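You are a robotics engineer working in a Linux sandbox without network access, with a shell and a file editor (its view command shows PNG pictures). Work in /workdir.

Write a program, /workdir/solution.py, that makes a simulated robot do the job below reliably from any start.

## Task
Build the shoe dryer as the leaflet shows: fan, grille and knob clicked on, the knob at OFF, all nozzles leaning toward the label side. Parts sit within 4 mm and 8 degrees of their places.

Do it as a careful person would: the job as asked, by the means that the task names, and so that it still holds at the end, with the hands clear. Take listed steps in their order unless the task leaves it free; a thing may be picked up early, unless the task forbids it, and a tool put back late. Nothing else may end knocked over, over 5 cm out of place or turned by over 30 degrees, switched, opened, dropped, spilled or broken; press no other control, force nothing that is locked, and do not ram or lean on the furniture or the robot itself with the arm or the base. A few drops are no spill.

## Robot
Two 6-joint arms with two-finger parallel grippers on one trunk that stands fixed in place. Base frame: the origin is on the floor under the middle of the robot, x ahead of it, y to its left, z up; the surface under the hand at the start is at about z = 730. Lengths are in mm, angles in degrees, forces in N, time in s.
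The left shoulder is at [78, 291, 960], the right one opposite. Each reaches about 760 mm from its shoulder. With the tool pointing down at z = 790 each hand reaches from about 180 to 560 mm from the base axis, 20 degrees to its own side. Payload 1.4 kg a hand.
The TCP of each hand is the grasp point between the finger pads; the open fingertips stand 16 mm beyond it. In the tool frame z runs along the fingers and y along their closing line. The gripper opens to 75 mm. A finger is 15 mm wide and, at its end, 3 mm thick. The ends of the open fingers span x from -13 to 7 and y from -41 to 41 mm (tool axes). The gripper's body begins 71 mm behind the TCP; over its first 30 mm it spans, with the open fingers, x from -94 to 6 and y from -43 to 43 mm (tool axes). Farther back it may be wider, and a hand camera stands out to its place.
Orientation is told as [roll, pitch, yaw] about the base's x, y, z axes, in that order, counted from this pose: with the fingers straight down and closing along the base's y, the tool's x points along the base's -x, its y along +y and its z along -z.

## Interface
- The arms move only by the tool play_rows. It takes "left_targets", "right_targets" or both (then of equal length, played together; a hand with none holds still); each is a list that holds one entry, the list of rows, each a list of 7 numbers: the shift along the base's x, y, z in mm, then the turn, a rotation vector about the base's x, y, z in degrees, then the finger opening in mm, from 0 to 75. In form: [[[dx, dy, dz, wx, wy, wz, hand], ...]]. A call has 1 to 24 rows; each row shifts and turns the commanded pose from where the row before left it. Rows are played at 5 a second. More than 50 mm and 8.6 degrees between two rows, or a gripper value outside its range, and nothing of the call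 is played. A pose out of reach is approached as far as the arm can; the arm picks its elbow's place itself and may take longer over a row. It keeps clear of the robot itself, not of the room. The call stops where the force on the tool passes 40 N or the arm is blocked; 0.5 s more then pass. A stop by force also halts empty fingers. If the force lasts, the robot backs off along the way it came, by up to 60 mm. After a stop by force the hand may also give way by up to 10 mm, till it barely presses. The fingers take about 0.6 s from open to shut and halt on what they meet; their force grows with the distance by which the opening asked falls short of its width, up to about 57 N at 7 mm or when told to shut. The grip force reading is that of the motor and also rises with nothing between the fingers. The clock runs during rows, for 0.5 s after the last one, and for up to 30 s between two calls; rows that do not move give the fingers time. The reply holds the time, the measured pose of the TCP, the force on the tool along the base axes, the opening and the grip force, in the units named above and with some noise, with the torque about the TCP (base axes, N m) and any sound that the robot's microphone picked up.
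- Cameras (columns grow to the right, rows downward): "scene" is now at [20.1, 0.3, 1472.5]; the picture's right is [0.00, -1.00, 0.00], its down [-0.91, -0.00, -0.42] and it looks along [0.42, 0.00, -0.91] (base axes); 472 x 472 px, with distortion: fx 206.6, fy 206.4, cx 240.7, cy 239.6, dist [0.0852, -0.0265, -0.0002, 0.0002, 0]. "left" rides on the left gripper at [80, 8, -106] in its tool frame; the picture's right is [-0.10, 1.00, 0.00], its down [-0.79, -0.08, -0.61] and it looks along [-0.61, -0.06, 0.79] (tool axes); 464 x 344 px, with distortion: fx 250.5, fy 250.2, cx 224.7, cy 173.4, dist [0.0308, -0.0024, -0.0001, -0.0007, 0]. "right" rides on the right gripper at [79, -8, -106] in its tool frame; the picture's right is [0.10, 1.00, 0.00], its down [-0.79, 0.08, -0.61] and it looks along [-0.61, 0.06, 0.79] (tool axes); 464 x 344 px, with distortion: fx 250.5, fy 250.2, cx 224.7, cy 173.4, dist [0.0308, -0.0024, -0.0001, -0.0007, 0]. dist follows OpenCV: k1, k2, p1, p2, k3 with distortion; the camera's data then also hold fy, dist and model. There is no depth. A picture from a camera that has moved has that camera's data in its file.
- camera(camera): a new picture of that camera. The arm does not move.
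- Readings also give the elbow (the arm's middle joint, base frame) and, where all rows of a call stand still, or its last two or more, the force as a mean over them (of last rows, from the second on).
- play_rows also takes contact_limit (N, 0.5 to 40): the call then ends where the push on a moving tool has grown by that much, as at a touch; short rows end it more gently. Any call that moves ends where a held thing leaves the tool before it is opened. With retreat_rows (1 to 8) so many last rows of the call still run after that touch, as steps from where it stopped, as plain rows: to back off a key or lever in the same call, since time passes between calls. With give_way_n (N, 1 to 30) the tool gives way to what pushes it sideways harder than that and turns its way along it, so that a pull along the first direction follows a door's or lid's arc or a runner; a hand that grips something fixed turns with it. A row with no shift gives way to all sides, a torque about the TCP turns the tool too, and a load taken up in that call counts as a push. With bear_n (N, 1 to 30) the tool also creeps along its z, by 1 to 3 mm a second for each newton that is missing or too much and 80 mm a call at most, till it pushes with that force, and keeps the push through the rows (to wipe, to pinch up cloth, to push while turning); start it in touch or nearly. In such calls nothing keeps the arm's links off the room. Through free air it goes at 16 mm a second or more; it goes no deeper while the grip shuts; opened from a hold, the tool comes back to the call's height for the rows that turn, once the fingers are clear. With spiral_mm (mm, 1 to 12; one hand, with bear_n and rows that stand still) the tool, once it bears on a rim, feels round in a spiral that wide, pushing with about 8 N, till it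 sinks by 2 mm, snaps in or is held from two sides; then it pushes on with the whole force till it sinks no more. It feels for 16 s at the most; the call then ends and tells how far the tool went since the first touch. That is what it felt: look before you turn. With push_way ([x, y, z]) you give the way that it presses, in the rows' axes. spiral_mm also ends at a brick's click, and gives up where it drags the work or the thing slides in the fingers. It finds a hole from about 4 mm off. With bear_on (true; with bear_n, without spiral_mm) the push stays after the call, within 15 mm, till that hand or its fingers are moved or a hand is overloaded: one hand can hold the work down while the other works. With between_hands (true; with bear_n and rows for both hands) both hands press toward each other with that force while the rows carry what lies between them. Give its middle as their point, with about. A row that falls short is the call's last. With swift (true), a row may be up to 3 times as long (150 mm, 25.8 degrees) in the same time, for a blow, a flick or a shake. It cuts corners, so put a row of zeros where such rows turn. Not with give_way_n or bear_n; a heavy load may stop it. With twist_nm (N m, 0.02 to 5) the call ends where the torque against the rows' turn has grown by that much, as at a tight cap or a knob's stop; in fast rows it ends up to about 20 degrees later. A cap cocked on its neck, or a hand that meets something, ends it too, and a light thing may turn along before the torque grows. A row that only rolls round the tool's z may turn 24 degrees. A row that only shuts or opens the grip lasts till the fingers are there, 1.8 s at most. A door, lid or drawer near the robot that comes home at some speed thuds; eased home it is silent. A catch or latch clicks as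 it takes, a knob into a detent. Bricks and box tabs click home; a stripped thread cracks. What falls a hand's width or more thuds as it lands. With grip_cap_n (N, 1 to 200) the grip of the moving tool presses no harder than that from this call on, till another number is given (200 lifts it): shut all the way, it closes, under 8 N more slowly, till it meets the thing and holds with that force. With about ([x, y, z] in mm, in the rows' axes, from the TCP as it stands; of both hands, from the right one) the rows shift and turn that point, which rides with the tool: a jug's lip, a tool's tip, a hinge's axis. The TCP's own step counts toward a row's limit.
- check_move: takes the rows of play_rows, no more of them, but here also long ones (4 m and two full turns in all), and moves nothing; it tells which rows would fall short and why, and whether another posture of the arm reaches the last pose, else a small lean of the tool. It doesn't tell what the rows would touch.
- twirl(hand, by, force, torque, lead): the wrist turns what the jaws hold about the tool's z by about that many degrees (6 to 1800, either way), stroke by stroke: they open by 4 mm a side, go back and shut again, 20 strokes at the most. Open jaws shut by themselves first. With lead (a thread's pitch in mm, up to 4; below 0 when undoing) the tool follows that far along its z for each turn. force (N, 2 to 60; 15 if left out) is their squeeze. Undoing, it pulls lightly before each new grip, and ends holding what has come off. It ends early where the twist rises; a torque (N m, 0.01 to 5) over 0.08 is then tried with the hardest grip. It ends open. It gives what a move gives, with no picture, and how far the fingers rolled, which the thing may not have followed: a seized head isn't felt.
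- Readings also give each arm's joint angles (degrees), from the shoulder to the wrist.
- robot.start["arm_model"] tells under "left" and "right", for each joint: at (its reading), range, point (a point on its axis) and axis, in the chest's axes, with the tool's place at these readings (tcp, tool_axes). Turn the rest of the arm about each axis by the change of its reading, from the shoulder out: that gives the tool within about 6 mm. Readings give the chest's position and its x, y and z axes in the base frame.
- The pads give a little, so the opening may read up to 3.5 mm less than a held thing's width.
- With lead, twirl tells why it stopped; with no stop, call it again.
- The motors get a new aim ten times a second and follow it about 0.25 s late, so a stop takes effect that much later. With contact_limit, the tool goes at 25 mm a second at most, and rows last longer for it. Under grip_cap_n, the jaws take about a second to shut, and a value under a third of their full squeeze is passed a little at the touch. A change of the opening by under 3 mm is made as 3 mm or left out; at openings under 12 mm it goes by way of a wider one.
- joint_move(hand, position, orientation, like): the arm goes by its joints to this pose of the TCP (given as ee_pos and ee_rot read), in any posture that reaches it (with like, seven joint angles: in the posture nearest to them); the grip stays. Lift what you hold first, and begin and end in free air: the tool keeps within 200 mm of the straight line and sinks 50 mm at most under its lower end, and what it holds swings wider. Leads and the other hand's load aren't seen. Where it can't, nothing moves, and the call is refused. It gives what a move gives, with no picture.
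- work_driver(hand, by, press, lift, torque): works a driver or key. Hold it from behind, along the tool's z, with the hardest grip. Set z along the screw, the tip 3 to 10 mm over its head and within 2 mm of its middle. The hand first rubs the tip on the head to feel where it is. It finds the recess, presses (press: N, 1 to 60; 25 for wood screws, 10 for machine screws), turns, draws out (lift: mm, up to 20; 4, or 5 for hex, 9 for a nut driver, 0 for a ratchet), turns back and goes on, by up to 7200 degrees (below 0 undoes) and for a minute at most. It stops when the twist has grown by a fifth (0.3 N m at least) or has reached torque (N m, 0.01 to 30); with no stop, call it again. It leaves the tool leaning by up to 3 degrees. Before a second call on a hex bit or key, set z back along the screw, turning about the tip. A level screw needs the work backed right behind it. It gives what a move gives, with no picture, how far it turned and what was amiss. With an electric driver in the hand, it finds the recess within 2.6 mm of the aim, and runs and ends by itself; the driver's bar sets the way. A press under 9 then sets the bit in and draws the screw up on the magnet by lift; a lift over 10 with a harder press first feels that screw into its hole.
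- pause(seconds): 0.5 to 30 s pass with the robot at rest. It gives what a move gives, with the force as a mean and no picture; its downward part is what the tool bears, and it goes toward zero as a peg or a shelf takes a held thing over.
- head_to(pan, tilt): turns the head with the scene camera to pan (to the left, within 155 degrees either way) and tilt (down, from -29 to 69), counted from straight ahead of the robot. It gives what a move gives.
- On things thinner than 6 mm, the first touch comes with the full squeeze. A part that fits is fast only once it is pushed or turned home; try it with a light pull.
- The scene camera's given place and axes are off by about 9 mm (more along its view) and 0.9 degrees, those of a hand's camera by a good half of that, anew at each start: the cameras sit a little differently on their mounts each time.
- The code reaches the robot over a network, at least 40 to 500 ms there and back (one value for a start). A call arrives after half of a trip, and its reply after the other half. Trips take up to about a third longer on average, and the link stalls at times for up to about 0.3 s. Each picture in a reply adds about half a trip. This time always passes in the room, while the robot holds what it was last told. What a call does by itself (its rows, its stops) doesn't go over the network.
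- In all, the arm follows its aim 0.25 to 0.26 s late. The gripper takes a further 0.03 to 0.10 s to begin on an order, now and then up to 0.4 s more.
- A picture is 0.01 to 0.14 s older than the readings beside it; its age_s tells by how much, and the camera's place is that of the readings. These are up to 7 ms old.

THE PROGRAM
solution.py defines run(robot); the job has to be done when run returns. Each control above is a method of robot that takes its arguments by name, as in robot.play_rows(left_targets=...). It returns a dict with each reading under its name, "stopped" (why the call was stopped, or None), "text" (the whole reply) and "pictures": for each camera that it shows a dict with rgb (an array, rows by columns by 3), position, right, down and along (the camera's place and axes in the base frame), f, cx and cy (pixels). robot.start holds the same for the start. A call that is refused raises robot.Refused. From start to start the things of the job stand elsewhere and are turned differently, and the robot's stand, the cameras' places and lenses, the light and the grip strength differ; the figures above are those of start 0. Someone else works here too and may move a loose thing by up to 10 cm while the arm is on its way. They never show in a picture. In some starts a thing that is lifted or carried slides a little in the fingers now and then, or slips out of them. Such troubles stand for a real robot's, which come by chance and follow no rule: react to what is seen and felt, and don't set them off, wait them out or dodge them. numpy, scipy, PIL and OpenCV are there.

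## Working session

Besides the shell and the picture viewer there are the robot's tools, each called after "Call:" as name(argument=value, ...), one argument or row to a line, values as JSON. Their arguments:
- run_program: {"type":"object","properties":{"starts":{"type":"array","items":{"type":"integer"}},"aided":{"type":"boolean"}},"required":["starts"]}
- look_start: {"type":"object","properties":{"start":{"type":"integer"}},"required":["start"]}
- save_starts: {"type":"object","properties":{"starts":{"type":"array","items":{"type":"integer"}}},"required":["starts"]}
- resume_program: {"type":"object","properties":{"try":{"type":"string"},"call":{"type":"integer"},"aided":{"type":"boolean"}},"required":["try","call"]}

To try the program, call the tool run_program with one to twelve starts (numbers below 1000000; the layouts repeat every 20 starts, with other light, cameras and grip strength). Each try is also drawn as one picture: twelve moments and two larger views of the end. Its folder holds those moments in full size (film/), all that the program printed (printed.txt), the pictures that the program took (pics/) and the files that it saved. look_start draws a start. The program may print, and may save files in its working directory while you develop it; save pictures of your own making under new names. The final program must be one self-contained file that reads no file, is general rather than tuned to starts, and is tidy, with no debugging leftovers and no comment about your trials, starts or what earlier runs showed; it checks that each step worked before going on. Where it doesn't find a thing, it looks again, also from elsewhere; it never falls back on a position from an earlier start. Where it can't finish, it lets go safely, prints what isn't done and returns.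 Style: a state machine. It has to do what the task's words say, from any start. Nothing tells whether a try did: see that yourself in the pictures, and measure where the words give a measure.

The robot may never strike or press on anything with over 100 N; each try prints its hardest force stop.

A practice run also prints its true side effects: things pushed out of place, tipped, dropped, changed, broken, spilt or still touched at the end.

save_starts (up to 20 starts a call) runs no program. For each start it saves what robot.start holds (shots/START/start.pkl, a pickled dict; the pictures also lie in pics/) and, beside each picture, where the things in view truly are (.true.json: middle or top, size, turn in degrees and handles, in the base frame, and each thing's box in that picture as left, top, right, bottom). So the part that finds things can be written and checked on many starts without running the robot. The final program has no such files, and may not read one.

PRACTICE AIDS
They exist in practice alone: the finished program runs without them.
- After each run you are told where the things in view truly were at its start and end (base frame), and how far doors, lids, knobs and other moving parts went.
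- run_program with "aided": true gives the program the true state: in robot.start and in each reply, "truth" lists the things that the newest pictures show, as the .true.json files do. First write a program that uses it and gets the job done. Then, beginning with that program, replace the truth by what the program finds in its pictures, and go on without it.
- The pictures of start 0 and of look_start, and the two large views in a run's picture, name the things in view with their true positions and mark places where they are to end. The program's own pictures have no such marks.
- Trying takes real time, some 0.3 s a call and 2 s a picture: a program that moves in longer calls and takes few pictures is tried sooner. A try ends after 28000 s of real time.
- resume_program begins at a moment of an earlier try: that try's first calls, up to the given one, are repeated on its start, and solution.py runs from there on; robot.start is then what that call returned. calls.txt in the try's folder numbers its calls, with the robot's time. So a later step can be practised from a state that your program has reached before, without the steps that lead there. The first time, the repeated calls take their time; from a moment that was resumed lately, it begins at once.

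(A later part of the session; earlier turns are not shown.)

View /workdir/runs/052_start59/film.png

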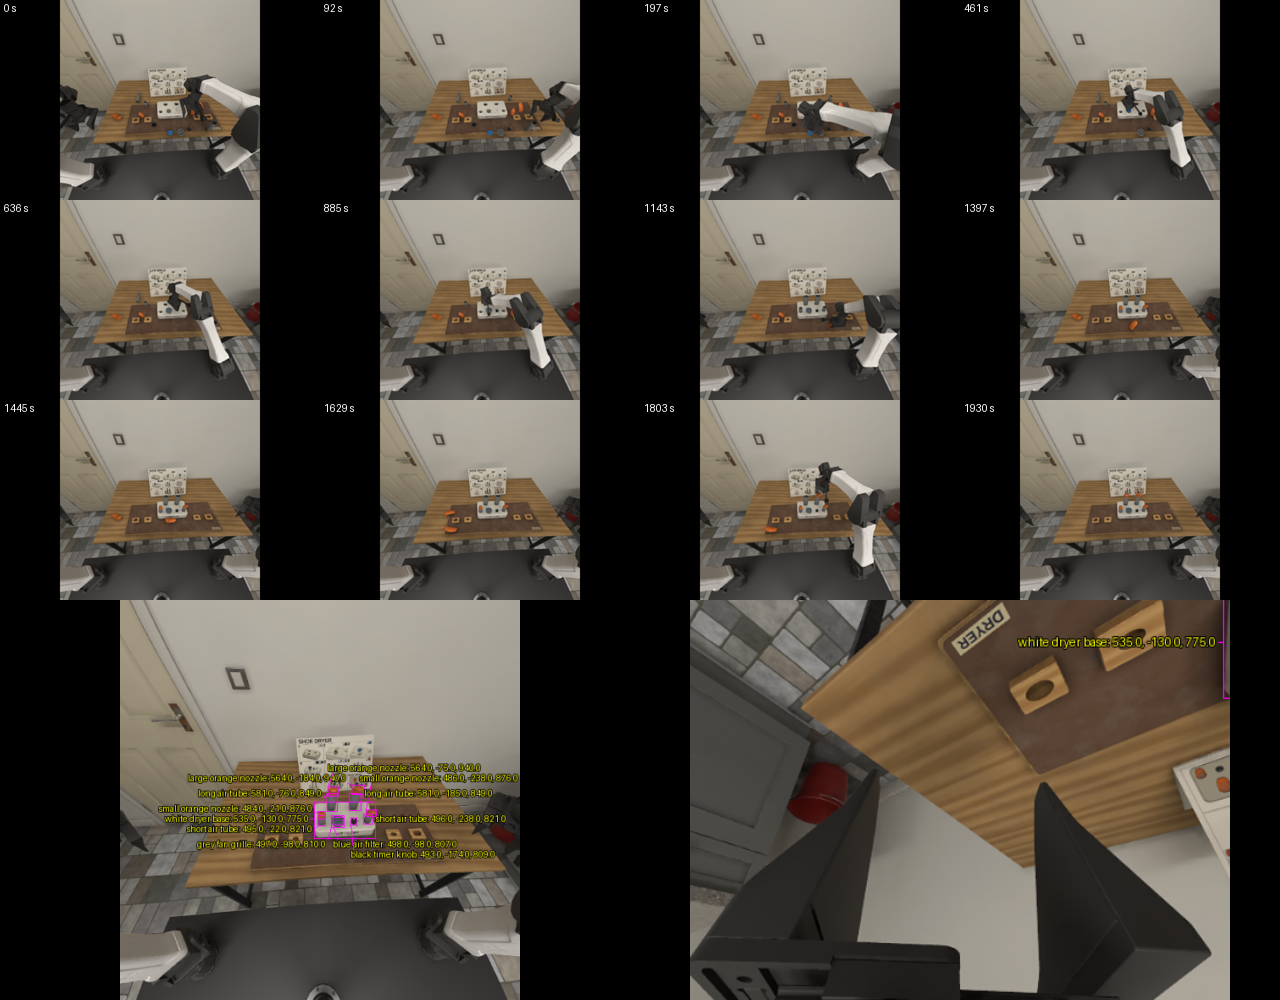

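Call:
run_program(
  starts=[52,54,55,58,61,63,65,67],
)

```text
start 52: the program ran to its end; ended at 1431 s after 1077 calls; force stops 0; side effects: none; picture: runs/053_start52/film.png
truly, at the start (base frame, mm): white dryer base middle [489.0, -85.0, 775.0], turned -92.0 degrees; blue air filter middle [325.0, 175.0, 747.0], turned 53.0 degrees; short air tube middle [562.0, 170.0, 777.0], turned 110.0 degrees; small orange nozzle middle [471.0, 141.0, 771.0], turned 169.0 degrees; short air tube middle [573.0, -297.0, 777.0], turned -116.0 degrees; small orange nozzle middle [462.0, -332.0, 771.0], turned 27.0 degrees; long air tube middle [595.0, 280.0, 805.0], turned 178.0 degrees; large orange nozzle middle [365.0, 263.0, 780.0], turned 148.0 degrees; long air tube middle [569.0, -477.0, 805.0], turned -163.0 degrees; large orange nozzle middle [436.0, -469.0, 780.0], turned -44.0 degrees; black fan rotor middle [318.0, 60.0, 754.0], turned 126.0 degrees; grey fan grille middle [296.0, -150.0, 749.0], turned -91.0 degrees; black timer knob middle [262.0, -261.0, 745.0], turned 91.0 degrees; brown work board middle [434.0, -83.0, 744.0], turned -92.0 degrees
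truly, at the end (base frame, mm): white dryer base middle [490.0, -84.0, 775.0], turned -91.0 degrees; blue air filter middle [453.0, -52.0, 807.0], turned 43.0 degrees; short air tube middle [452.0, 25.0, 821.0], turned 86.0 degrees; small orange nozzle middle [441.0, 25.0, 876.0], turned -92.0 degrees; short air tube middle [448.0, -192.0, 821.0], turned -92.0 degrees; small orange nozzle middle [438.0, -191.0, 876.0], turned -91.0 degrees; long air tube middle [535.0, -30.0, 849.0], turned 89.0 degrees; large orange nozzle middle [518.0, -30.0, 940.0], turned -92.0 degrees; long air tube middle [533.0, -141.0, 849.0], turned -91.0 degrees; large orange nozzle middle [516.0, -140.0, 940.0], turned -92.0 degrees; grey fan grille middle [452.0, -51.0, 810.0], turned -97.0 degrees; black timer knob middle [447.0, -127.0, 809.0], turned -92.0 degrees

start 54: the program did not end by itself; ended at 244 s after 132 calls; force stops 0; side effects: none; picture: runs/053_start54/film.png
truly, at the start (base frame, mm): white dryer base middle [485.0, -130.0, 775.0], turned -90.0 degrees; blue air filter middle [263.0, -98.0, 745.0], turned -180.0 degrees; short air tube middle [570.0, 246.0, 777.0], turned -1.0 degrees; small orange nozzle middle [455.0, 119.0, 771.0], turned -32.0 degrees; short air tube middle [497.0, -370.0, 777.0], turned 49.0 degrees; small orange nozzle middle [385.0, -360.0, 775.0], turned -90.0 degrees; long air tube middle [539.0, 128.0, 805.0], turned 78.0 degrees; large orange nozzle middle [416.0, 334.0, 744.0], turned -169.0 degrees; long air tube middle [479.0, -536.0, 805.0], turned 3.0 degrees; large orange nozzle middle [467.0, -461.0, 780.0], turned -148.0 degrees; black fan rotor middle [327.0, 192.0, 754.0], turned 115.0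 degrees; grey fan grille middle [283.0, -176.0, 749.0], turned -62.0 degrees; black timer knob middle [330.0, -257.0, 748.0], turned -140.0 degrees; brown work board middle [430.0, -130.0, 744.0], turned -90.0 degrees
truly, at the end (base frame, mm): white dryer base middle [485.0, -130.0, 775.0], turned -90.0 degrees; blue air filter middle [263.0, -98.0, 745.0], turned -180.0 degrees; short air tube middle [570.0, 246.0, 777.0], turned -1.0 degrees; small orange nozzle middle [455.0, 119.0, 771.0], turned -32.0 degrees; short air tube middle [497.0, -370.0, 777.0], turned 49.0 degrees; small orange nozzle middle [385.0, -360.0, 775.0], turned -90.0 degrees; long air tube middle [539.0, 128.0, 805.0], turned 78.0 degrees; large orange nozzle middle [416.0, 334.0, 744.0], turned -169.0 degrees; long air tube middle [479.0, -536.0, 805.0], turned 3.0 degrees; large orange nozzle middle [467.0, -461.0, 780.0], turned -148.0 degrees; black fan rotor middle [327.0, 192.0, 754.0], turned 115.0 degrees; grey fan grille middle [283.0, -176.0, 749.0], turned -62.0 degrees; black timer knob middle [330.0, -257.0, 748.0], turned -140.0 degrees

start 55: the program ran to its end; ended at 1248 s after 944 calls; force stops 0; side effects: none; picture: runs/053_start55/film.png
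truly, at the start (base frame, mm): white dryer base middle [435.0, 70.0, 775.0], turned -90.0 degrees; blue air filter middle [208.0, 167.0, 744.0], turned 47.0 degrees; short air tube middle [489.0, 327.0, 777.0], turned 25.0 degrees; small orange nozzle middle [335.0, 300.0, 775.0], turned -90.0 degrees; short air tube middle [570.0, -225.0, 767.0], turned 166.0 degrees; small orange nozzle middle [399.0, -145.0, 771.0], turned 23.0 degrees; long air tube middle [488.0, 455.0, 805.0], turned 77.0 degrees; large orange nozzle middle [281.0, 444.0, 780.0], turned -38.0 degrees; long air tube middle [442.0, -349.0, 805.0], turned 141.0 degrees; large orange nozzle middle [401.0, -240.0, 780.0], turned 17.0 degrees; black fan rotor middle [423.0, 378.0, 754.0], turned -38.0 degrees; grey fan grille middle [240.0, 29.0, 749.0], turned 169.0 degrees; black timer knob middle [269.0, -111.0, 748.0], turned 36.0 degrees; brown work board middle [380.0, 70.0, 744.0], turned -90.0 degrees
truly, at the end (base frame, mm): white dryer base middle [435.0, 70.0, 775.0], turned -90.0 degrees; blue air filter middle [398.0, 103.0, 807.0], turned -51.0 degrees; short air tube middle [394.0, 179.0, 821.0], turned -91.0 degrees; small orange nozzle middle [385.0, 179.0, 876.0], turned -90.0 degrees; short air tube middle [395.0, -38.0, 821.0], turned -89.0 degrees; small orange nozzle middle [385.0, -38.0, 876.0], turned -90.0 degrees; long air tube middle [481.0, 126.0, 849.0], turned 90.0 degrees; large orange nozzle middle [465.0, 125.0, 940.0], turned -90.0 degrees; long air tube middle [480.0, 14.0, 849.0], turned -90.0 degrees; large orange nozzle middle [463.0, 13.0, 940.0], turned -90.0 degrees; grey fan grille middle [397.0, 102.0, 810.0], turned -159.0 degrees; black timer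 knob middle [393.0, 26.0, 809.0], turned -90.0 degrees

start 58: the program ran to its end; ended at 1795 s after 1282 calls; force stops 0; side effects: none; picture: runs/053_start58/film.png
truly, at the start (base frame, mm): white dryer base middle [485.0, -80.0, 775.0], turned -90.0 degrees; blue air filter middle [274.0, 140.0, 747.0], turned 118.0 degrees; short air tube middle [566.0, 259.0, 777.0], turned -64.0 degrees; small orange nozzle middle [464.0, 171.0, 771.0], turned 18.0 degrees; short air tube middle [551.0, -265.0, 777.0], turned 87.0 degrees; small orange nozzle middle [463.0, -290.0, 771.0], turned 138.0 degrees; long air tube middle [667.0, 196.0, 747.0], turned -90.0 degrees; large orange nozzle middle [475.0, 305.0, 780.0], turned -19.0 degrees; long air tube middle [315.0, -348.0, 805.0], turned -92.0 degrees; large orange nozzle middle [472.0, -495.0, 780.0], turned -31.0 degrees; black fan rotor middle [369.0, 322.0, 754.0], turned 144.0 degrees; grey fan grille middle [330.0, -132.0, 749.0], turned -90.0 degrees; black timer knob middle [363.0, -266.0, 748.0], turned 177.0 degrees; brown work board middle [430.0, -80.0, 744.0], turned -90.0 degrees
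truly, at the end (base frame, mm): white dryer base middle [485.0, -80.0, 775.0], turned -90.0 degrees; blue air filter middle [448.0, -48.0, 807.0], turned 120.0 degrees; short air tube middle [444.0, 29.0, 821.0], turned -91.0 degrees; small orange nozzle middle [434.0, 29.0, 876.0], turned -91.0 degrees; short air tube middle [446.0, -188.0, 821.0], turned 91.0 degrees; small orange nozzle middle [436.0, -188.0, 876.0], turned -90.0 degrees; long air tube middle [530.0, -26.0, 849.0], turned -91.0 degrees; large orange nozzle middle [513.0, -26.0, 940.0], turned -90.0 degrees; long air tube middle [529.0, -135.0, 849.0], turned -90.0 degrees; large orange nozzle middle [512.0, -136.0, 940.0], turned -90.0 degrees; grey fan grille middle [447.0, -48.0, 810.0], turned -73.0 degrees; black timer knob middle [443.0, -124.0, 809.0], turned -89.0 degrees
CHOOSE: a part is no longer where it was
INSERT: the part has shifted too far in the fingers
PUT_DOWN: the filter cannot be made out in the fingers

start 61: the program ran to its end; ended at 1468 s after 1041 calls; force stops 0; side effects: none; picture: runs/053_start61/film.png
truly, at the start (base frame, mm): white dryer base middle [437.0, 34.0, 775.0], turned -91.0 degrees; blue air filter middle [220.0, 190.0, 746.0], turned -83.0 degrees; short air tube middle [456.0, 327.0, 777.0], turned 87.0 degrees; small orange nozzle middle [367.0, 299.0, 775.0], turned -20.0 degrees; short air tube middle [446.0, -212.0, 777.0], turned -90.0 degrees; small orange nozzle middle [380.0, -172.0, 771.0], turned -66.0 degrees; long air tube middle [532.0, 383.0, 805.0], turned 24.0 degrees; large orange nozzle middle [422.0, 443.0, 780.0], turned 105.0 degrees; long air tube middle [510.0, -333.0, 805.0], turned -111.0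 degrees; large orange nozzle middle [412.0, -295.0, 780.0], turned -168.0 degrees; black fan rotor middle [250.0, 393.0, 754.0], turned -83.0 degrees; grey fan grille middle [224.0, -14.0, 749.0], turned -123.0 degrees; black timer knob middle [316.0, -140.0, 748.0], turned 76.0 degrees; brown work board middle [382.0, 36.0, 744.0], turned -91.0 degrees
truly, at the end (base frame, mm): white dryer base middle [437.0, 34.0, 775.0], turned -91.0 degrees; blue air filter middle [400.0, 67.0, 807.0], turned -11.0 degrees; short air tube middle [400.0, 142.0, 821.0], turned 89.0 degrees; small orange nozzle middle [391.0, 142.0, 876.0], turned -91.0 degrees; short air tube middle [396.0, -72.0, 821.0], turned -90.0 degrees; small orange nozzle middle [386.0, -72.0, 876.0], turned -91.0 degrees; long air tube middle [483.0, 89.0, 849.0], turned 88.0 degrees; large orange nozzle middle [467.0, 89.0, 940.0], turned -91.0 degrees; long air tube middle [482.0, -21.0, 849.0], turned -91.0 degrees; large orange nozzle middle [466.0, -20.0, 940.0], turned -91.0 degrees; grey fan grille middle [400.0, 67.0, 810.0], turned -14.0 degrees; black timer knob middle [394.0, -9.0, 809.0], turned -89.0 degrees

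start 63: the program ran to its end; ended at 1343 s after 1034 calls; force stops 0; side effects: none; picture: runs/053_start63/film.png
truly, at the start (base frame, mm): white dryer base middle [544.0, -44.0, 775.0], turned -96.0 degrees; blue air filter middle [324.0, 174.0, 747.0], turned -16.0 degrees; short air tube middle [624.0, 262.0, 777.0], turned 171.0 degrees; small orange nozzle middle [493.0, 238.0, 771.0], turned -94.0 degrees; short air tube middle [543.0, -283.0, 777.0], turned -34.0 degrees; small orange nozzle middle [417.0, -262.0, 775.0], turned -91.0 degrees; long air tube middle [624.0, 195.0, 805.0], turned -156.0 degrees; large orange nozzle middle [493.0, 324.0, 780.0], turned -86.0 degrees; long air tube middle [382.0, -417.0, 805.0], turned -124.0 degrees; large orange nozzle middle [469.0, -389.0, 756.0], turned -18.0 degrees; black fan rotor middle [343.0, 307.0, 754.0], turned 55.0 degrees; grey fan grille middle [355.0, -56.0, 749.0], turned -2.0 degrees; black timer knob middle [346.0, -186.0, 748.0], turned -83.0 degrees; brown work board middle [466.0, -33.0, 744.0], turned -91.0 degrees
truly, at the end (base frame, mm): white dryer base middle [544.0, -44.0, 775.0], turned -96.0 degrees; blue air filter middle [510.0, -9.0, 807.0], turned -12.0 degrees; short air tube middle [516.0, 68.0, 821.0], turned 89.0 degrees; small orange nozzle middle [505.0, 69.0, 876.0], turned -96.0 degrees; short air tube middle [493.0, -147.0, 821.0], turned 84.0 degrees; small orange nozzle middle [484.0, -146.0, 876.0], turned -96.0 degrees; long air tube middle [594.0, 6.0, 849.0], turned -99.0 degrees; large orange nozzle middle [577.0, 8.0, 940.0], turned -97.0 degrees; long air tube middle [584.0, -104.0, 849.0], turned -96.0 degrees; large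 orange nozzle middle [567.0, -103.0, 940.0], turned -95.0 degrees; grey fan grille middle [510.0, -8.0, 810.0], turned 10.0 degrees; black timer knob middle [498.0, -83.0, 809.0], turned -97.0 degrees

start 65: the program ran to its end; ended at 1992 s after 1355 calls; force stops 0; side effects: none; picture: runs/053_start65/film.png
truly, at the start (base frame, mm): white dryer base middle [542.0, -41.0, 775.0], turned -88.0 degrees; blue air filter middle [329.0, 222.0, 747.0], turned 20.0 degrees; short air tube middle [604.0, 289.0, 777.0], turned -33.0 degrees; small orange nozzle middle [496.0, 245.0, 771.0], turned 103.0 degrees; short air tube middle [578.0, -232.0, 777.0], turned -107.0 degrees; small orange nozzle middle [498.0, -306.0, 753.0], turned 0.0 degrees; long air tube middle [657.0, 208.0, 795.0], turned -74.0 degrees; large orange nozzle middle [435.0, 373.0, 780.0], turned -105.0 degrees; long air tube middle [367.0, -391.0, 805.0], turned 66.0 degrees; large orange nozzle middle [505.0, -403.0, 780.0], turned -144.0 degrees; black fan rotor middle [502.0, 180.0, 754.0], turned 134.0 degrees; grey fan grille middle [389.0, -98.0, 749.0], turned -88.0 degrees; black timer knob middle [429.0, -187.0, 748.0], turned -117.0 degrees; brown work board middle [487.0, -43.0, 744.0], turned -88.0 degrees
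truly, at the end (base frame, mm): white dryer base middle [542.0, -41.0, 775.0], turned -88.0 degrees; blue air filter middle [504.0, -10.0, 807.0], turned -3.0 degrees; short air tube middle [500.0, 66.0, 821.0], turned -88.0 degrees; small orange nozzle middle [495.0, -151.0, 876.0], turned -89.0 degrees; short air tube middle [505.0, -151.0, 821.0], turned -86.0 degrees; small orange nozzle middle [490.0, 66.0, 876.0], turned -88.0 degrees; long air tube middle [586.0, 15.0, 849.0], turned -88.0 degrees; large orange nozzle middle [569.0, 14.0, 940.0], turned -88.0 degrees; long air tube middle [589.0, -94.0, 849.0], turned 91.0 degrees; large orange nozzle middle [572.0, -95.0, 940.0], turned -88.0 degrees; grey fan grille middle [503.0, -10.0, 810.0], turned -80.0 degrees; black timer knob middle [502.0, -86.0, 809.0], turned -88.0 degrees
PICK: the hand met something
RECOVER: the small nozzle cannot be made out in the fingers
PUT_DOWN: the small nozzle is not where it was
PUT_DOWN: the small nozzle is not where it was
PICK: the small nozzle is not where it was

start 67: the program ran to its end; ended at 1406 s after 1105 calls; force stops 0; side effects: none; picture: runs/053_start67/film.png
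truly, at the start (base frame, mm): white dryer base middle [536.0, -71.0, 775.0], turned -90.0 degrees; blue air filter middle [351.0, -40.0, 747.0], turned 93.0 degrees; short air tube middle [640.0, 218.0, 777.0], turned -103.0 degrees; small orange nozzle middle [416.0, 137.0, 771.0], turned 86.0 degrees; short air tube middle [633.0, -330.0, 777.0], turned 117.0 degrees; small orange nozzle middle [437.0, -302.0, 775.0], turned -90.0 degrees; long air tube middle [585.0, 174.0, 805.0], turned 116.0 degrees; large orange nozzle middle [406.0, 224.0, 755.0], turned -104.0 degrees; long air tube middle [523.0, -345.0, 805.0], turned -23.0 degrees; large orange nozzle middle [494.0, -496.0, 780.0], turned -32.0 degrees; black fan rotor middle [413.0, 332.0, 754.0], turned 136.0 degrees; grey fan grille middle [323.0, -122.0, 749.0], turned 140.0 degrees; black timer knob middle [377.0, -286.0, 748.0], turned 157.0 degrees; brown work board middle [481.0, -71.0, 744.0], turned -90.0 degrees
truly, at the end (base frame, mm): white dryer base middle [536.0, -71.0, 775.0], turned -90.0 degrees; blue air filter middle [498.0, -39.0, 807.0], turned -25.0 degrees; short air tube middle [495.0, 36.0, 821.0], turned -92.0 degrees; small orange nozzle middle [485.0, 36.0, 876.0], turned -90.0 degrees; short air tube middle [497.0, -179.0, 821.0], turned 89.0 degrees; small orange nozzle middle [487.0, -179.0, 876.0], turned -90.0 degrees; long air tube middle [582.0, -15.0, 849.0], turned 90.0 degrees; large orange nozzle middle [565.0, -16.0, 940.0], turned -90.0 degrees; long air tube middle [581.0, -126.0, 849.0], turned -89.0 degrees; large orange nozzle middle [564.0, -126.0, 940.0], turned -90.0 degrees; grey fan grille middle [498.0, -40.0, 810.0], turned 136.0 degrees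; black timer knob middle [494.0, -116.0, 809.0], turned -89.0 degrees
PICK: the fan is not where it was
```

```bash
cd /workdir
ls -la --time-style=full-iso runs/053_start54 | head; cat runs/053_start54/printed.txt | tail -20; tail -5 runs/053_start54/calls.txt; ls -la --time-style=full-iso runs/053_start54/pics | tail -4; for d in runs/053_*; do echo $d $(stat -c %y $d/solution.py | cut -c12-19) $(stat -c %y $d/film.png | cut -c12-19); done; md5sum solution.py; free -m; dmesg 2>/dev/null | tail -5; cat /sys/fs/cgroup/memory.max /sys/fs/cgroup/memory.events 2>/dev/null
```

```text
total 1144
drwxr-xr-x   4 agent agent    4096 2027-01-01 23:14:10.916646072 +0000 .
drwxr-xr-x 114 agent agent    4096 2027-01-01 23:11:32.284639381 +0000 ..
-rw-r--r--   1 agent agent    2613 1970-01-01 00:00:00.000000000 +0000 calls.txt
drwxr-xr-x   2 agent agent    4096 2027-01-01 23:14:10.472646053 +0000 film
-rw-r--r--   1 agent agent 1002890 1970-01-01 00:00:00.000000000 +0000 film.png
drwxr-xr-x   2 agent agent    4096 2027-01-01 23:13:59.328969762 +0000 pics
-rw-r--r--   1 agent agent       0 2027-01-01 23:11:30.967570096 +0000 printed.txt
-rw-r--r--   1 agent agent  145421 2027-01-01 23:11:30.681684831 +0000 solution.py
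128 239.9 s play_rows
129 240.1 s camera
130 242.2 s play_rows
131 243.6 s play_rows
132 243.9 s camera
-rw-r--r-- 1 agent agent    278 1970-01-01 00:00:00.000000000 +0000 159_right.json
-rw-r--r-- 1 agent agent 221906 1970-01-01 00:00:00.000000000 +0000 159_right.png
-rw-r--r-- 1 agent agent    273 1970-01-01 00:00:00.000000000 +0000 162_scene.json
-rw-r--r-- 1 agent agent 292402 1970-01-01 00:00:00.000000000 +0000 162_scene.png
runs/053_start52 23:11:32 00:00:00
runs/053_start54 23:11:30 00:00:00
runs/053_start55 23:11:19 00:00:00
runs/053_start58 23:11:19 00:00:00
runs/053_start61 23:11:19 00:00:00
runs/053_start63 23:11:31 00:00:00
runs/053_start65 23:11:32 00:00:00
runs/053_start67 23:11:19 00:00:00
92d64db285f916566bf3e00349ae9c15  solution.py
               total        used        free      shared  buff/cache   available
Mem:            3984         287        3780          13          81        3697
Swap:              0           0           0
```

```bash
cd /workdir; sed -n '/^class Search/,$p' src/i_find.py; ls runs/*start31* -d; for d in runs/*_start31; do echo $d; tail -3 $d/printed.txt; tail -1 $d/calls.txt; done
```

```text
class Search:
    """Finds loose parts in calibrated pictures: votes of their colour in space propose poses, edges decide."""

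    CELL = 5.0
    LOW = np.array([160.0, -660.0, TABLE_LEVEL - 3])
    SHAPE = (132, 264, 31)
    COLOURS = ("dark", "orange", "blue")

    def __init__(self, eyes, pictures):
        self.eyes, self.world, self.rng, self.pictures = eyes, eyes.world, eyes.rng, pictures
        cells = self.LOW + self.CELL * np.indices(self.SHAPE).reshape(3, -1).T
        self.cells = cells[(cells[:, 2] > self.world.ground(cells) - 3) & (self.world.table.distance(cells) < 10)]
        hits, misses = np.zeros((len(self.cells), 3)), np.zeros(len(self.cells))
        for picture in sorted(pictures, key=lambda picture: picture.camera != "scene"):
            shown, tones, plain = self._tones(picture)
            hits[shown] += tones * np.where(plain[:, None], 1, (0.15, 0.7, 0.7))
            misses[shown] += 1 - tones.max(1)
            alive = misses < 2.8
            self.cells, hits, misses = self.cells[alive], hits[alive], misses[alive]
        self.index = tuple(np.round((self.cells - self.LOW) / self.CELL).astype(int).T)
        self.low = abs(self.cells[:, 2] - self.world.ground(self.cells) - 10) < 2.6
        self.votes = np.zeros((3, *self.SHAPE), np.float32)
        self.votes[(slice(None), *self.index)] = hits.T / (hits.max(1) + 2.5 * misses + 0.3)
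        for _, T, hull in self.world.solids(["board", "base"]):
            self._clear(T, hull)

    def _tones(self, picture):
        """The cells that a picture shows, their tones there, and whether the ground behind them is plain."""
        rig, back = self.world.rig, inv(picture.T)
        known = [move(part.T, hull.verts) for part in self.world.parts if part.T is not None for hull in part.kind.hulls]
        points = move(back, self.cells)
        shown = np.flatnonzero((points[:, 2] > 40) & (abs(points[:, :2]).max(1) < 1.3 * points[:, 2]))
        uv = picture.pixel(points[shown])
        inside = picture.sees(uv)
        shown, (u, v) = shown[inside], np.round(uv[inside]).astype(int).T
        free = (picture.cover(back, known)[v, u] == 0) & ~behind_base(rig, picture.T[:3, 3], self.cells[shown])
        shown, u, v = shown[free], u[free], v[free]
        base = back @ rig.place("base")
        busy = picture.cover(base, [FIXTURES["base"].hulls[0].verts], 2) > picture.cover(base, [rounded(135, 80, 20, BASE_TOP)])
        busy |= (picture.cover(base, HOLES) | picture.cover(back @ rig.place("leaflet"), [LEAFLET_CORNERS.reshape(-1, 3)])) > 0
        plain = ~busy[v, u] & (self.world.table.distance(picture.on_level(np.c_[u, v], rig.level) + UP) < -4)
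        return shown, np.dstack([picture.tones[colour] for colour in self.COLOURS])[v, u], plain

    def _clear(self, T, hull):
        corners = move(T, hull.verts)
        near = np.flatnonzero(((self.cells > corners.min(0) - 5) & (self.cells < corners.max(0) + 5)).all(1))
        near = near[hull.distance(move(inv(T), self.cells[near])) < 4]
        self.votes[(slice(None), *(index[near] for index in self.index))] = 0

    def _scores(self, kind, poses, count=None):
        volume = self.votes[self.COLOURS.index(kind.colour)]
        places = (np.moveaxis((move(poses, points[:count]) - self.LOW) / self.CELL, -1, 0) for points in (kind.skin, kind.halo))
        skin, halo = (ndimage.map_coordinates(volume, at, order=1, mode="nearest") for at in places)
        return skin.mean(-1) - 0.9 * halo.mean(-1)

    def _refine(self, kind, T):
        """The best pose on the ground near T, tilted only where that pays."""
        best = np.zeros((1, 6))
        for scale in (1, 0.7, 0.45, 0.25):
            tilting = self.rng.random((200, 1)) < 0.4
            noise = self.rng.normal(size=(200, 6)) * scale * np.where(tilting, (4, 4, 0, 14, 14, 8), (5, 5, 0, 0, 0, 14))
            steps = np.vstack([best, best[self.rng.integers(len(best), size=200)] + noise])
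            poses = self.world.grounded(kind, stepped(T @ pose(p=kind.centre), steps) @ pose(p=-kind.centre))
            scores = self._scores(kind, poses) - 0.03 * np.tanh(norm(steps[:, 3:5]) / 6)
            order = np.argsort(-scores)
            best = steps[order[:8]]
        return scores[order[0]], poses[order[0]]

    def spots(self, colour, gap, count):
        """Places just over the ground where a colour has more votes than all around, the clearest first."""
        volume = self.votes[self.COLOURS.index(colour)]
        contrast = ndimage.uniform_filter(volume, (3, 3, 1)) - ndimage.uniform_filter(volume, (19, 19, 1))
        contrast = contrast[self.index] * self.low
        spots, found = self.cells[contrast > 0.25][np.argsort(-contrast[contrast > 0.25])], []
        while len(spots) and len(found) < count:
            found.append(spots[0])
            spots = spots[norm(spots - spots[0]) > gap]
        return np.reshape(found, (-1, 3))

    def proposals(self, kind):
        """For place after place, the likeliest first, the poses that a part may have there."""
        spots = self.spots(kind.colour, 6, 400)
        spots[:, 2] = self.world.ground(spots)
        spins = [SPINS[:1 if len(kind.alike) > 4 and abs(rest[2, 2]) > 0.99 else None] @ rest for rest in kind.rests]
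        poses = (pose(p=spots)[:, None] @ np.concatenate(spins)).reshape(-1, 4, 4)
        scores, centres = self._scores(kind, poses, 28), move(poses, [kind.centre])[:, 0]
        while len(poses) and scores.max() > 0.2:
            near = norm(centres - centres[scores.argmax()]) < 12 + kind.radius / 2
            local = self.world.grounded(kind, poses[near])
            merits, found = self._scores(kind, local), []
            for wanted in [*np.unique(np.round(local[:, 2, :3], 2), axis=0), None, None]:
                choice = merits if wanted is None else np.where(norm(local[:, 2, :3] - wanted) < 0.1, merits, -9)
                if choice.max() > -9:
                    T = local[choice.argmax()]
                    found.append(self._refine(kind, T))
                    merits[kind.same(local, T, 99, 50)] = -9
            found.sort(key=lambda entry: -entry[0])
            yield [T for i, (score, T) in enumerate(found)
                   if score > max(found[0][0] - 0.2, 0.2) and not any(kind.same(U, T, 6, 15) for _, U in found[:i])]
            poses, scores, centres = poses[~near], scores[~near], centres[~near]

    def _shaken(self, kind, best):
        """Tries to better a middling fit, given as quality and pose, from poses turned about the part's middle."""
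        tilt, spin = np.degrees(9 / np.array([kind.radius, abs(kind.verts[:, 0]).max()]))
        for step in self.rng.normal(size=(30, 6)) * (1, 1, 1, tilt, tilt, spin):
            if not 0.3 < best[0] < 0.85:
                break
            start = best[1] @ pose(rotm(step[3:]), kind.centre + step[:3]) @ pose(p=-kind.centre)
            other = self.eyes.fit_loose(kind, start, self.pictures)
            best = other if other[0] > best[0] + 0.02 else best
        return best

    def locate(self, part, enough):
        """Gives a part the best pose that the pictures bear out, if that fits well enough."""
        kind, results = part.kind, [(0, None)]
        for poses in itertools.islice(self.proposals(kind), 4):
            fits = [self.eyes.fit_loose(kind, T, self.pictures) for T in poses]
            results.append(self._shaken(kind, max([(0, None), *fits], key=lambda fit: fit[0])))
            if results[-1][0] > 0.7:
                break
        quality, T = max(results, key=lambda fit: fit[0])
        print('   ', kind.name, [round(float(r[0]), 2) for r in results[1:]], None if T is None else move(T, kind.centre).round(), file=LOG)  # DEV
        if quality > enough:
            self.settle(part, T)

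    def settle(self, part, T):
        """Gives a part its pose, and takes its votes out of the search."""
        part.T = T
        for hull in part.kind.hulls:
            self._clear(T, hull)
runs/022_start31
runs/023_start31
runs/024_start31
runs/025_start31
runs/026_start31
runs/027_start31
runs/028_start31
runs/029_start31
runs/030_start31
runs/044_start31
runs/022_start31
    S=[s for s in range(20) if abs(np.array(pickle.load(open(f'/workdir/shots/{s}/start.pkl','rb'))['left_ee_pos'])-robot.start['left_ee_pos']).max()<1.5][0]
      ~~~~~~~~~~~~~~~~~~~~~~~~~~~~~~~~~~~~~~~~~~~~~~~~~~~~~~~~~~~~~~~~~~~~~~~~~~~~~~~~~~~~~~~~~~~~~~~~~~~~~~~~~~~~~~~~~~~~~~~~~~~~~~~~~~~~~~~~~~~~~~~~~~~~^^^
IndexError: list index out of range
runs/023_start31
at [-1.79 -0.27  1.86  0.14 -0.18  0.23]
width 0.0 26.6 40.8
setback empty
192 257.9 s play_rows
runs/024_start31
Refused: row 1 steps farther than a row can; nothing moved
350 467.1 s play_rows
runs/025_start31
peck (2.4, 1.2) [1.27 0.35 5.29] [1.16 0.68 4.77] [3.7 4.4 7.7] [-0.12, -0.09, -0.04]
peck (2.4, -2.4) [ 1.06 -2.06  5.45] [ 0.8  -2.31  4.86] [-1.8 -1.2  4.6] [-0.03, 0.05, -0.02]
peck (2.4, 2.4) [2.54 2.14 5.15] [1.96 3.05 4.83] [-0.3 -0.7  4.8] [-0.05, -0.05, 0.05]
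657 844.4 s play_rows
runs/026_start31
hook (2, -3) 270 5 3 [ 1.7 -3.9  5.3] [0.2 0.4 5.6] [-1.4  1.9  3.2] [-1.8  2.6  3.2] [-1.   1.   2.4] [ 1.1 -0.3  3.4]
hook (2.4, -0.2) 270 5 3 [ 1.2 -0.1  6.6] [ 1.4 10.   7.3] [ 2.2 17.5  7.1] [ 2.8 30.3  5.1] [ 4.4 27.1  4.6] [1.  3.2 5.3]
hook (-0.6, -2.7) 270 5 3 [-1.1 -3.8 10.1] [-1.9  2.9  4. ] [-2.3  4.4  1.9] [-1.9  3.8  0.8] [-1.3  2.2  0.5] [-1.4  1.1 19.9]
615 800.9 s play_rows
runs/027_start31
spiral (2, -3) 4 4 [ 1.2 -1.8  5.5] [ 4.6 -1.9  2.2] [-4.8 -1.9  9.4] 18 
spiral (2.4, -0.2) 4 4 [1.4 1.5 7.2] [3.4 0.4 5.1] [-2.   1.6  9.2] 18 
spiral (-0.6, -2.7) 4 4 [-1.4 -1.6  7.8] [ 0.8 -1.9  4.5] [-5.9 -2.7  9.2] 18 
433 730.7 s play_rows
runs/028_start31
at [-30.24  44.28 -64.57   9.22  11.73  -1.32]
width 41.8 26.4 52.1
setback empty
346 463.4 s play_rows
runs/029_start31
opened [-0.  -0.2 -0.  -0.  -0.1 -0. ]
look small nozzle 99 0.1 [-0.14  0.08 -1.42  0.01 -0.   -0.04]
seated [-1.16  1.36  6.16  0.44 -1.08  0.07]
737 926.7 s play_rows
runs/030_start31
fan 6 [149, 151, 152, 162, 174, 171]
grille 6 [162, 167, 177, 173, 181, 174]
knob 6 [153, 151, 165, 160, 175, 182]
313 565.4 s camera
runs/044_start31
1110 1519.4 s play_rowstail: cannot open 'runs/022_start31/calls.txt' for reading: No such file or directory
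```

```bash
cd /workdir; md5sum solution.py /tmp/final_a.py; wc solution.py; ls runs | tail -12; free -m; nproc; cat dev/t84.py | head -40; wc -c dev/resume.txt dev/experiment.txt
```

```text
92d64db285f916566bf3e00349ae9c15  solution.py
92d64db285f916566bf3e00349ae9c15  /tmp/final_a.py
  2819  17618 145421 solution.py
052_start51
052_start53
052_start59
052_start66
053_start52
053_start54
053_start55
053_start58
053_start61
053_start63
053_start65
053_start67
               total        used        free      shared  buff/cache   available
Mem:            3984         288        3778          13          83        3696
Swap:              0           0           0
2
import lib,sys,time
from lib import *
w,white,P=lib.load('/workdir/runs/050_start46/find136.pkl');revive(P,white)
job=lib.load('/workdir/runs/050_start46/state142.pkl');k=[p for p in job.world.parts if p.kind is KNOB][0]
for e in (k.T,k.T@pose(rx(180),KNOB.height*UP)): print(e[:3,2].round(2),knob_face(e,P))
job=lib.load('/workdir/runs/050_start46/state484.pkl');k=[p for p in job.world.parts if p.kind is KNOB][0];seat=job.steps[2][0]
print([r[2,2].round(2) for r in KNOB.rests])
k.T=k.T@pose(rx(180),KNOB.height*UP)
for i in range(4):
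    t=time.time();leg=next_leg(job.world,k,job.rig.place('base')@seat.T,seat.depth,None,[]);print(CHAINS,round(time.time()-t,1))
    if leg is None or leg.final: break
    print(' axis',leg.target[:3,2].round(2),leg.width,leg.gap)
    k.T=job.world.grounded(KNOB,KNOB.nearest_rest(leg.target)[0])
0 dev/resume.txt
0 dev/experiment.txt
0 total
```

```bash
cd /workdir; cat src/i_find.py
```

```text
# ---------------------------------------------------------------- finding parts

LINE_CONTRAST = 0.42
KNOB_LINE = box(np.linspace(-1.05, 1.05, 4), np.linspace(1.35, 12.35, 17), [0])


def behind_base(rig, eye, points):
    """Which points the base hides from an eye."""
    back = inv(rig.place("base"))
    return behind_box(np.array([(-139, -84, 0), (139, 84, BASE_TOP - 1)]), move(back, eye), move(back, points))


def coverage(picture, kind, T, screens):
    """How many points of a part a picture could show, and the share of them that has its colour."""
    points = move(inv(picture.T) @ T, kind.skin)
    uv = picture.pixel(points)
    shown = picture.sees(uv) & (points[:, 2] > 20)
    for mesh, place in screens:
        back = inv(place)
        shown[shown] = ~mesh.hides(back[:3, 3], move(back, points[shown]))
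    return shown.mean(), picture.sample(picture.tones[kind.colour], uv[None])[0][shown].sum() / max(shown.sum(), 1)


def line_turn(picture, T):
    """Fits a blurred white bar to a knob's top; returns how far that bar is turned from the knob's y axis."""
    v, u = np.nonzero(picture.cover(inv(picture.T) @ T, [oval(11, 11, KNOB.height)]) > picture.blind)
    pixels, light = np.c_[u, v], picture.bright[v, u]

    def misfit(guess):
        x, y, turn, blur = guess
        spots = picture.project(move(T @ pose(rz(turn), (x, y, KNOB.height)), KNOB_LINE))
        model = np.c_[np.exp(-0.5 * (norm(pixels[:, None] - spots) / blur) ** 2).sum(1), np.ones(len(light))]
        return np.r_[(model @ np.linalg.lstsq(model, light, rcond=None)[0] - light) / 0.05, x, y, turn / 10]

    return least_squares(misfit, [0, 0, 0, 1.2], loss="soft_l1", x_scale=[1, 1, 5, 0.5]).x[2] if len(light) > 120 else 0.0


def knob_face(T, pictures):
    """Of a knob's top: how many pixels show a square millimetre of it, the contrast of a white line there, and that line's turn."""
    turns, excess, detail = np.arange(-180, 180, 2), np.zeros(180), 1e-9
    rays = move(T, np.linspace((0, 3.5, KNOB.height), (0, 10, KNOB.height), 9) @ rz(-turns))
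    for picture in pictures:
        eye, uv = move(inv(T), picture.T[:3, 3]) - KNOB.height * UP, picture.project(rays)
        shown = picture.sees(uv)
        if angle_between(eye, UP) < 74 and shown.mean() > 0.7:
            light, pixels = picture.sample(picture.bright, uv), picture.focal.prod() * eye[2] / norm(eye) ** 3
            excess += pixels * ((light - np.median(light)) * shown).mean(1) / (np.median(light) + 0.1)
            detail += pixels
    peak = np.maximum(excess - excess.max() / 2, 0) * (abs((turns - turns[excess.argmax()] + 180) % 360 - 180) < 40)
    return detail, excess.max() / detail, heading(peak @ rz(turns)[:, :2, 0])


def with_line(T, pictures):
    """A knob's pose turned so that the white line is on its top, along its y axis, and whether that line is seen.

    If it is not, and the top is clearly the end that the pictures show better, the line is on the other end.
    """
    ends = T, T @ pose(rx(180), KNOB.height * UP)
    detail, contrast, turn = np.transpose([knob_face(end, pictures) for end in ends])
    top = contrast.argmax()
    print('    line', round(contrast[top], 2), top, detail.round(2), turn[top].round(1), file=LOG)  # DEV
    if contrast[top] < LINE_CONTRAST:
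        return ends[int(detail[0] > detail[1] + 0.2)], False
    T = ends[top] @ pose(rz(turn[top]))
    return T @ pose(rz(line_turn(min(pictures, key=lambda picture: norm(picture.T[:3, 3] - T[:3, 3])), T))), True


class Search:
    """Finds loose parts in calibrated pictures: votes of their colour in space propose poses, edges decide."""

    CELL = 5.0
    LOW = np.array([160.0, -660.0, TABLE_LEVEL - 3])
    SHAPE = (132, 264, 31)
    COLOURS = ("dark", "orange", "blue")

    def __init__(self, eyes, pictures):
        self.eyes, self.world, self.rng, self.pictures = eyes, eyes.world, eyes.rng, pictures
        cells = self.LOW + self.CELL * np.indices(self.SHAPE).reshape(3, -1).T
        self.cells = cells[(cells[:, 2] > self.world.ground(cells) - 3) & (self.world.table.distance(cells) < 10)]
        hits, misses = np.zeros((len(self.cells), 3)), np.zeros(len(self.cells))
        for picture in sorted(pictures, key=lambda picture: picture.camera != "scene"):
            shown, tones, plain = self._tones(picture)
            hits[shown] += tones * np.where(plain[:, None], 1, (0.15, 0.7, 0.7))
            misses[shown] += 1 - tones.max(1)
            alive = misses < 2.8
            self.cells, hits, misses = self.cells[alive], hits[alive], misses[alive]
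        self.index = tuple(np.round((self.cells - self.LOW) / self.CELL).astype(int).T)
        self.low = abs(self.cells[:, 2] - self.world.ground(self.cells) - 10) < 2.6
        self.votes = np.zeros((3, *self.SHAPE), np.float32)
        self.votes[(slice(None), *self.index)] = hits.T / (hits.max(1) + 2.5 * misses + 0.3)
        for _, T, hull in self.world.solids(["board", "base"]):
            self._clear(T, hull)

    def _tones(self, picture):
        """The cells that a picture shows, their tones there, and whether the ground behind them is plain."""
        rig, back = self.world.rig, inv(picture.T)
        known = [move(part.T, hull.verts) for part in self.world.parts if part.T is not None for hull in part.kind.hulls]
        points = move(back, self.cells)
        shown = np.flatnonzero((points[:, 2] > 40) & (abs(points[:, :2]).max(1) < 1.3 * points[:, 2]))
        uv = picture.pixel(points[shown])
        inside = picture.sees(uv)
        shown, (u, v) = shown[inside], np.round(uv[inside]).astype(int).T
        free = (picture.cover(back, known)[v, u] == 0) & ~behind_base(rig, picture.T[:3, 3], self.cells[shown])
        shown, u, v = shown[free], u[free], v[free]
        base = back @ rig.place("base")
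        busy = picture.cover(base, [FIXTURES["base"].hulls[0].verts], 2) > picture.cover(base, [rounded(135, 80, 20, BASE_TOP)])
        busy |= (picture.cover(base, HOLES) | picture.cover(back @ rig.place("leaflet"), [LEAFLET_CORNERS.reshape(-1, 3)])) > 0
        plain = ~busy[v, u] & (self.world.table.distance(picture.on_level(np.c_[u, v], rig.level) + UP) < -4)
        return shown, np.dstack([picture.tones[colour] for colour in self.COLOURS])[v, u], plain

    def _clear(self, T, hull):
        corners = move(T, hull.verts)
        near = np.flatnonzero(((self.cells > corners.min(0) - 5) & (self.cells < corners.max(0) + 5)).all(1))
        near = near[hull.distance(move(inv(T), self.cells[near])) < 4]
        self.votes[(slice(None), *(index[near] for index in self.index))] = 0

    def _scores(self, kind, poses, count=None):
        volume = self.votes[self.COLOURS.index(kind.colour)]
        places = (np.moveaxis((move(poses, points[:count]) - self.LOW) / self.CELL, -1, 0) for points in (kind.skin, kind.halo))
        skin, halo = (ndimage.map_coordinates(volume, at, order=1, mode="nearest") for at in places)
        return skin.mean(-1) - 0.9 * halo.mean(-1)

    def _refine(self, kind, T):
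        """The best pose on the ground near T, tilted only where that pays."""
        best = np.zeros((1, 6))
        for scale in (1, 0.7, 0.45, 0.25):
            tilting = self.rng.random((200, 1)) < 0.4
            noise = self.rng.normal(size=(200, 6)) * scale * np.where(tilting, (4, 4, 0, 14, 14, 8), (5, 5, 0, 0, 0, 14))
            steps = np.vstack([best, best[self.rng.integers(len(best), size=200)] + noise])
            poses = self.world.grounded(kind, stepped(T @ pose(p=kind.centre), steps) @ pose(p=-kind.centre))
            scores = self._scores(kind, poses) - 0.03 * np.tanh(norm(steps[:, 3:5]) / 6)
            order = np.argsort(-scores)
            best = steps[order[:8]]
        return scores[order[0]], poses[order[0]]

    def spots(self, colour, gap, count):
        """Places just over the ground where a colour has more votes than all around, the clearest first."""
        volume = self.votes[self.COLOURS.index(colour)]
        contrast = ndimage.uniform_filter(volume, (3, 3, 1)) - ndimage.uniform_filter(volume, (19, 19, 1))
        contrast = contrast[self.index] * self.low
        spots, found = self.cells[contrast > 0.25][np.argsort(-contrast[contrast > 0.25])], []
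        while len(spots) and len(found) < count:
            found.append(spots[0])
            spots = spots[norm(spots - spots[0]) > gap]
        return np.reshape(found, (-1, 3))

    def proposals(self, kind):
        """For place after place, the likeliest first, the poses that a part may have there."""
        spots = self.spots(kind.colour, 6, 400)
        spots[:, 2] = self.world.ground(spots)
        spins = [SPINS[:1 if len(kind.alike) > 4 and abs(rest[2, 2]) > 0.99 else None] @ rest for rest in kind.rests]
        poses = (pose(p=spots)[:, None] @ np.concatenate(spins)).reshape(-1, 4, 4)
        scores, centres = self._scores(kind, poses, 28), move(poses, [kind.centre])[:, 0]
        while len(poses) and scores.max() > 0.2:
            near = norm(centres - centres[scores.argmax()]) < 12 + kind.radius / 2
            local = self.world.grounded(kind, poses[near])
            merits, found = self._scores(kind, local), []
            for wanted in [*np.unique(np.round(local[:, 2, :3], 2), axis=0), None, None]:
                choice = merits if wanted is None else np.where(norm(local[:, 2, :3] - wanted) < 0.1, merits, -9)
                if choice.max() > -9:
                    T = local[choice.argmax()]
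                    found.append(self._refine(kind, T))
                    merits[kind.same(local, T, 99, 50)] = -9
            found.sort(key=lambda entry: -entry[0])
            yield [T for i, (score, T) in enumerate(found)
                   if score > max(found[0][0] - 0.2, 0.2) and not any(kind.same(U, T, 6, 15) for _, U in found[:i])]
            poses, scores, centres = poses[~near], scores[~near], centres[~near]

    def _shaken(self, kind, best):
        """Tries to better a middling fit, given as quality and pose, from poses turned about the part's middle."""
        tilt, spin = np.degrees(9 / np.array([kind.radius, abs(kind.verts[:, 0]).max()]))
        for step in self.rng.normal(size=(30, 6)) * (1, 1, 1, tilt, tilt, spin):
            if not 0.3 < best[0] < 0.85:
                break
            start = best[1] @ pose(rotm(step[3:]), kind.centre + step[:3]) @ pose(p=-kind.centre)
            other = self.eyes.fit_loose(kind, start, self.pictures)
            best = other if other[0] > best[0] + 0.02 else best
        return best

    def locate(self, part, enough):
        """Gives a part the best pose that the pictures bear out, if that fits well enough."""
        kind, results = part.kind, [(0, None)]
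        for poses in itertools.islice(self.proposals(kind), 4):
            fits = [self.eyes.fit_loose(kind, T, self.pictures) for T in poses]
            results.append(self._shaken(kind, max([(0, None), *fits], key=lambda fit: fit[0])))
            if results[-1][0] > 0.7:
                break
        quality, T = max(results, key=lambda fit: fit[0])
        print('   ', kind.name, [round(float(r[0]), 2) for r in results[1:]], None if T is None else move(T, kind.centre).round(), file=LOG)  # DEV
        if quality > enough:
            self.settle(part, T)

    def settle(self, part, T):
        """Gives a part its pose, and takes its votes out of the search."""
        part.T = T
        for hull in part.kind.hulls:
            self._clear(T, hull)
```

```bash
cd /workdir; grep -n "Search(" -n src/*.py; sed -n '/def find/,/^    def [a-z_]*(self.*:$/p' src/l_job.py | head -90; ls runs/053_start54; tail -8 runs/053_start54/calls.txt | cut -c1-200; ls runs/053_start54/pics | tail -8
```

```text
src/l_job.py:91:        rough = Search(self.eyes, [*self.pictures, self.overview()])
src/l_job.py:104:        search = Search(self.eyes, [*self.pictures, self.overview()])
    def find(self):
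        """Looks from near at everything that could be a lost part; the hands keep high meanwhile."""
        self.world.unknown_below = self.rig.level + 150
        self.searches += 1
        rough = Search(self.eyes, [*self.pictures, self.overview()])
        for arm in self.arms.values():
            arm.set_opening(FULL_OPENING)
        lost = self.lost_parts()
        self.world.unknown_below = self.rig.level + 15 + 2 * max((part.kind.radius for part in lost), default=0)
        targets = [part.last_seen for part in lost if part.last_seen is not None]
        for colour in Search.COLOURS:
            count = sum(part.kind.colour == colour for part in lost)
            targets += list(rough.spots(colour, 55, count + min(count, 2)))
        if self.searches > 1:
            targets += list(self.rng.permutation(move(self.rig.place("board"), box((-400, -220, 220, 400), (-90, 80, 220), [20])))[:6])
        print('  targets', np.round(targets).astype(int).tolist(), file=LOG)  # DEV
        self.pictures = self.eyes.scan(np.reshape(targets, (-1, 3)))
        search = Search(self.eyes, [*self.pictures, self.overview()])
        dump(self, search.pictures)  # DEV
        for seat in self.seats:
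            self.find_in_seat(seat, search)
        for part in self.lost_parts():
            search.locate(part, 0.64 - 0.1 * self.searches)
            part.last_seen = None
            if part.kind is KNOB and part.T is not None:
                self.eyes.orient_knob(part, self.pictures)
        self.pictures = []
        if self.lost_parts() and self.searches < 3:
            return State.FIND
        self.world.unknown_below, self.searches = 0, 0
        return State.CHOOSE

    def find_in_seat(self, seat, search):
calls.txt
film
film.png
pics
printed.txt
solution.py
125 235.0 s play_rows
126 235.2 s camera
127 238.1 s play_rows
128 239.9 s play_rows
129 240.1 s camera
130 242.2 s play_rows
131 243.6 s play_rows
132 243.9 s camera
152_right.json
152_right.png
155_right.json
155_right.png
159_right.json
159_right.png
162_scene.json
162_scene.png
```

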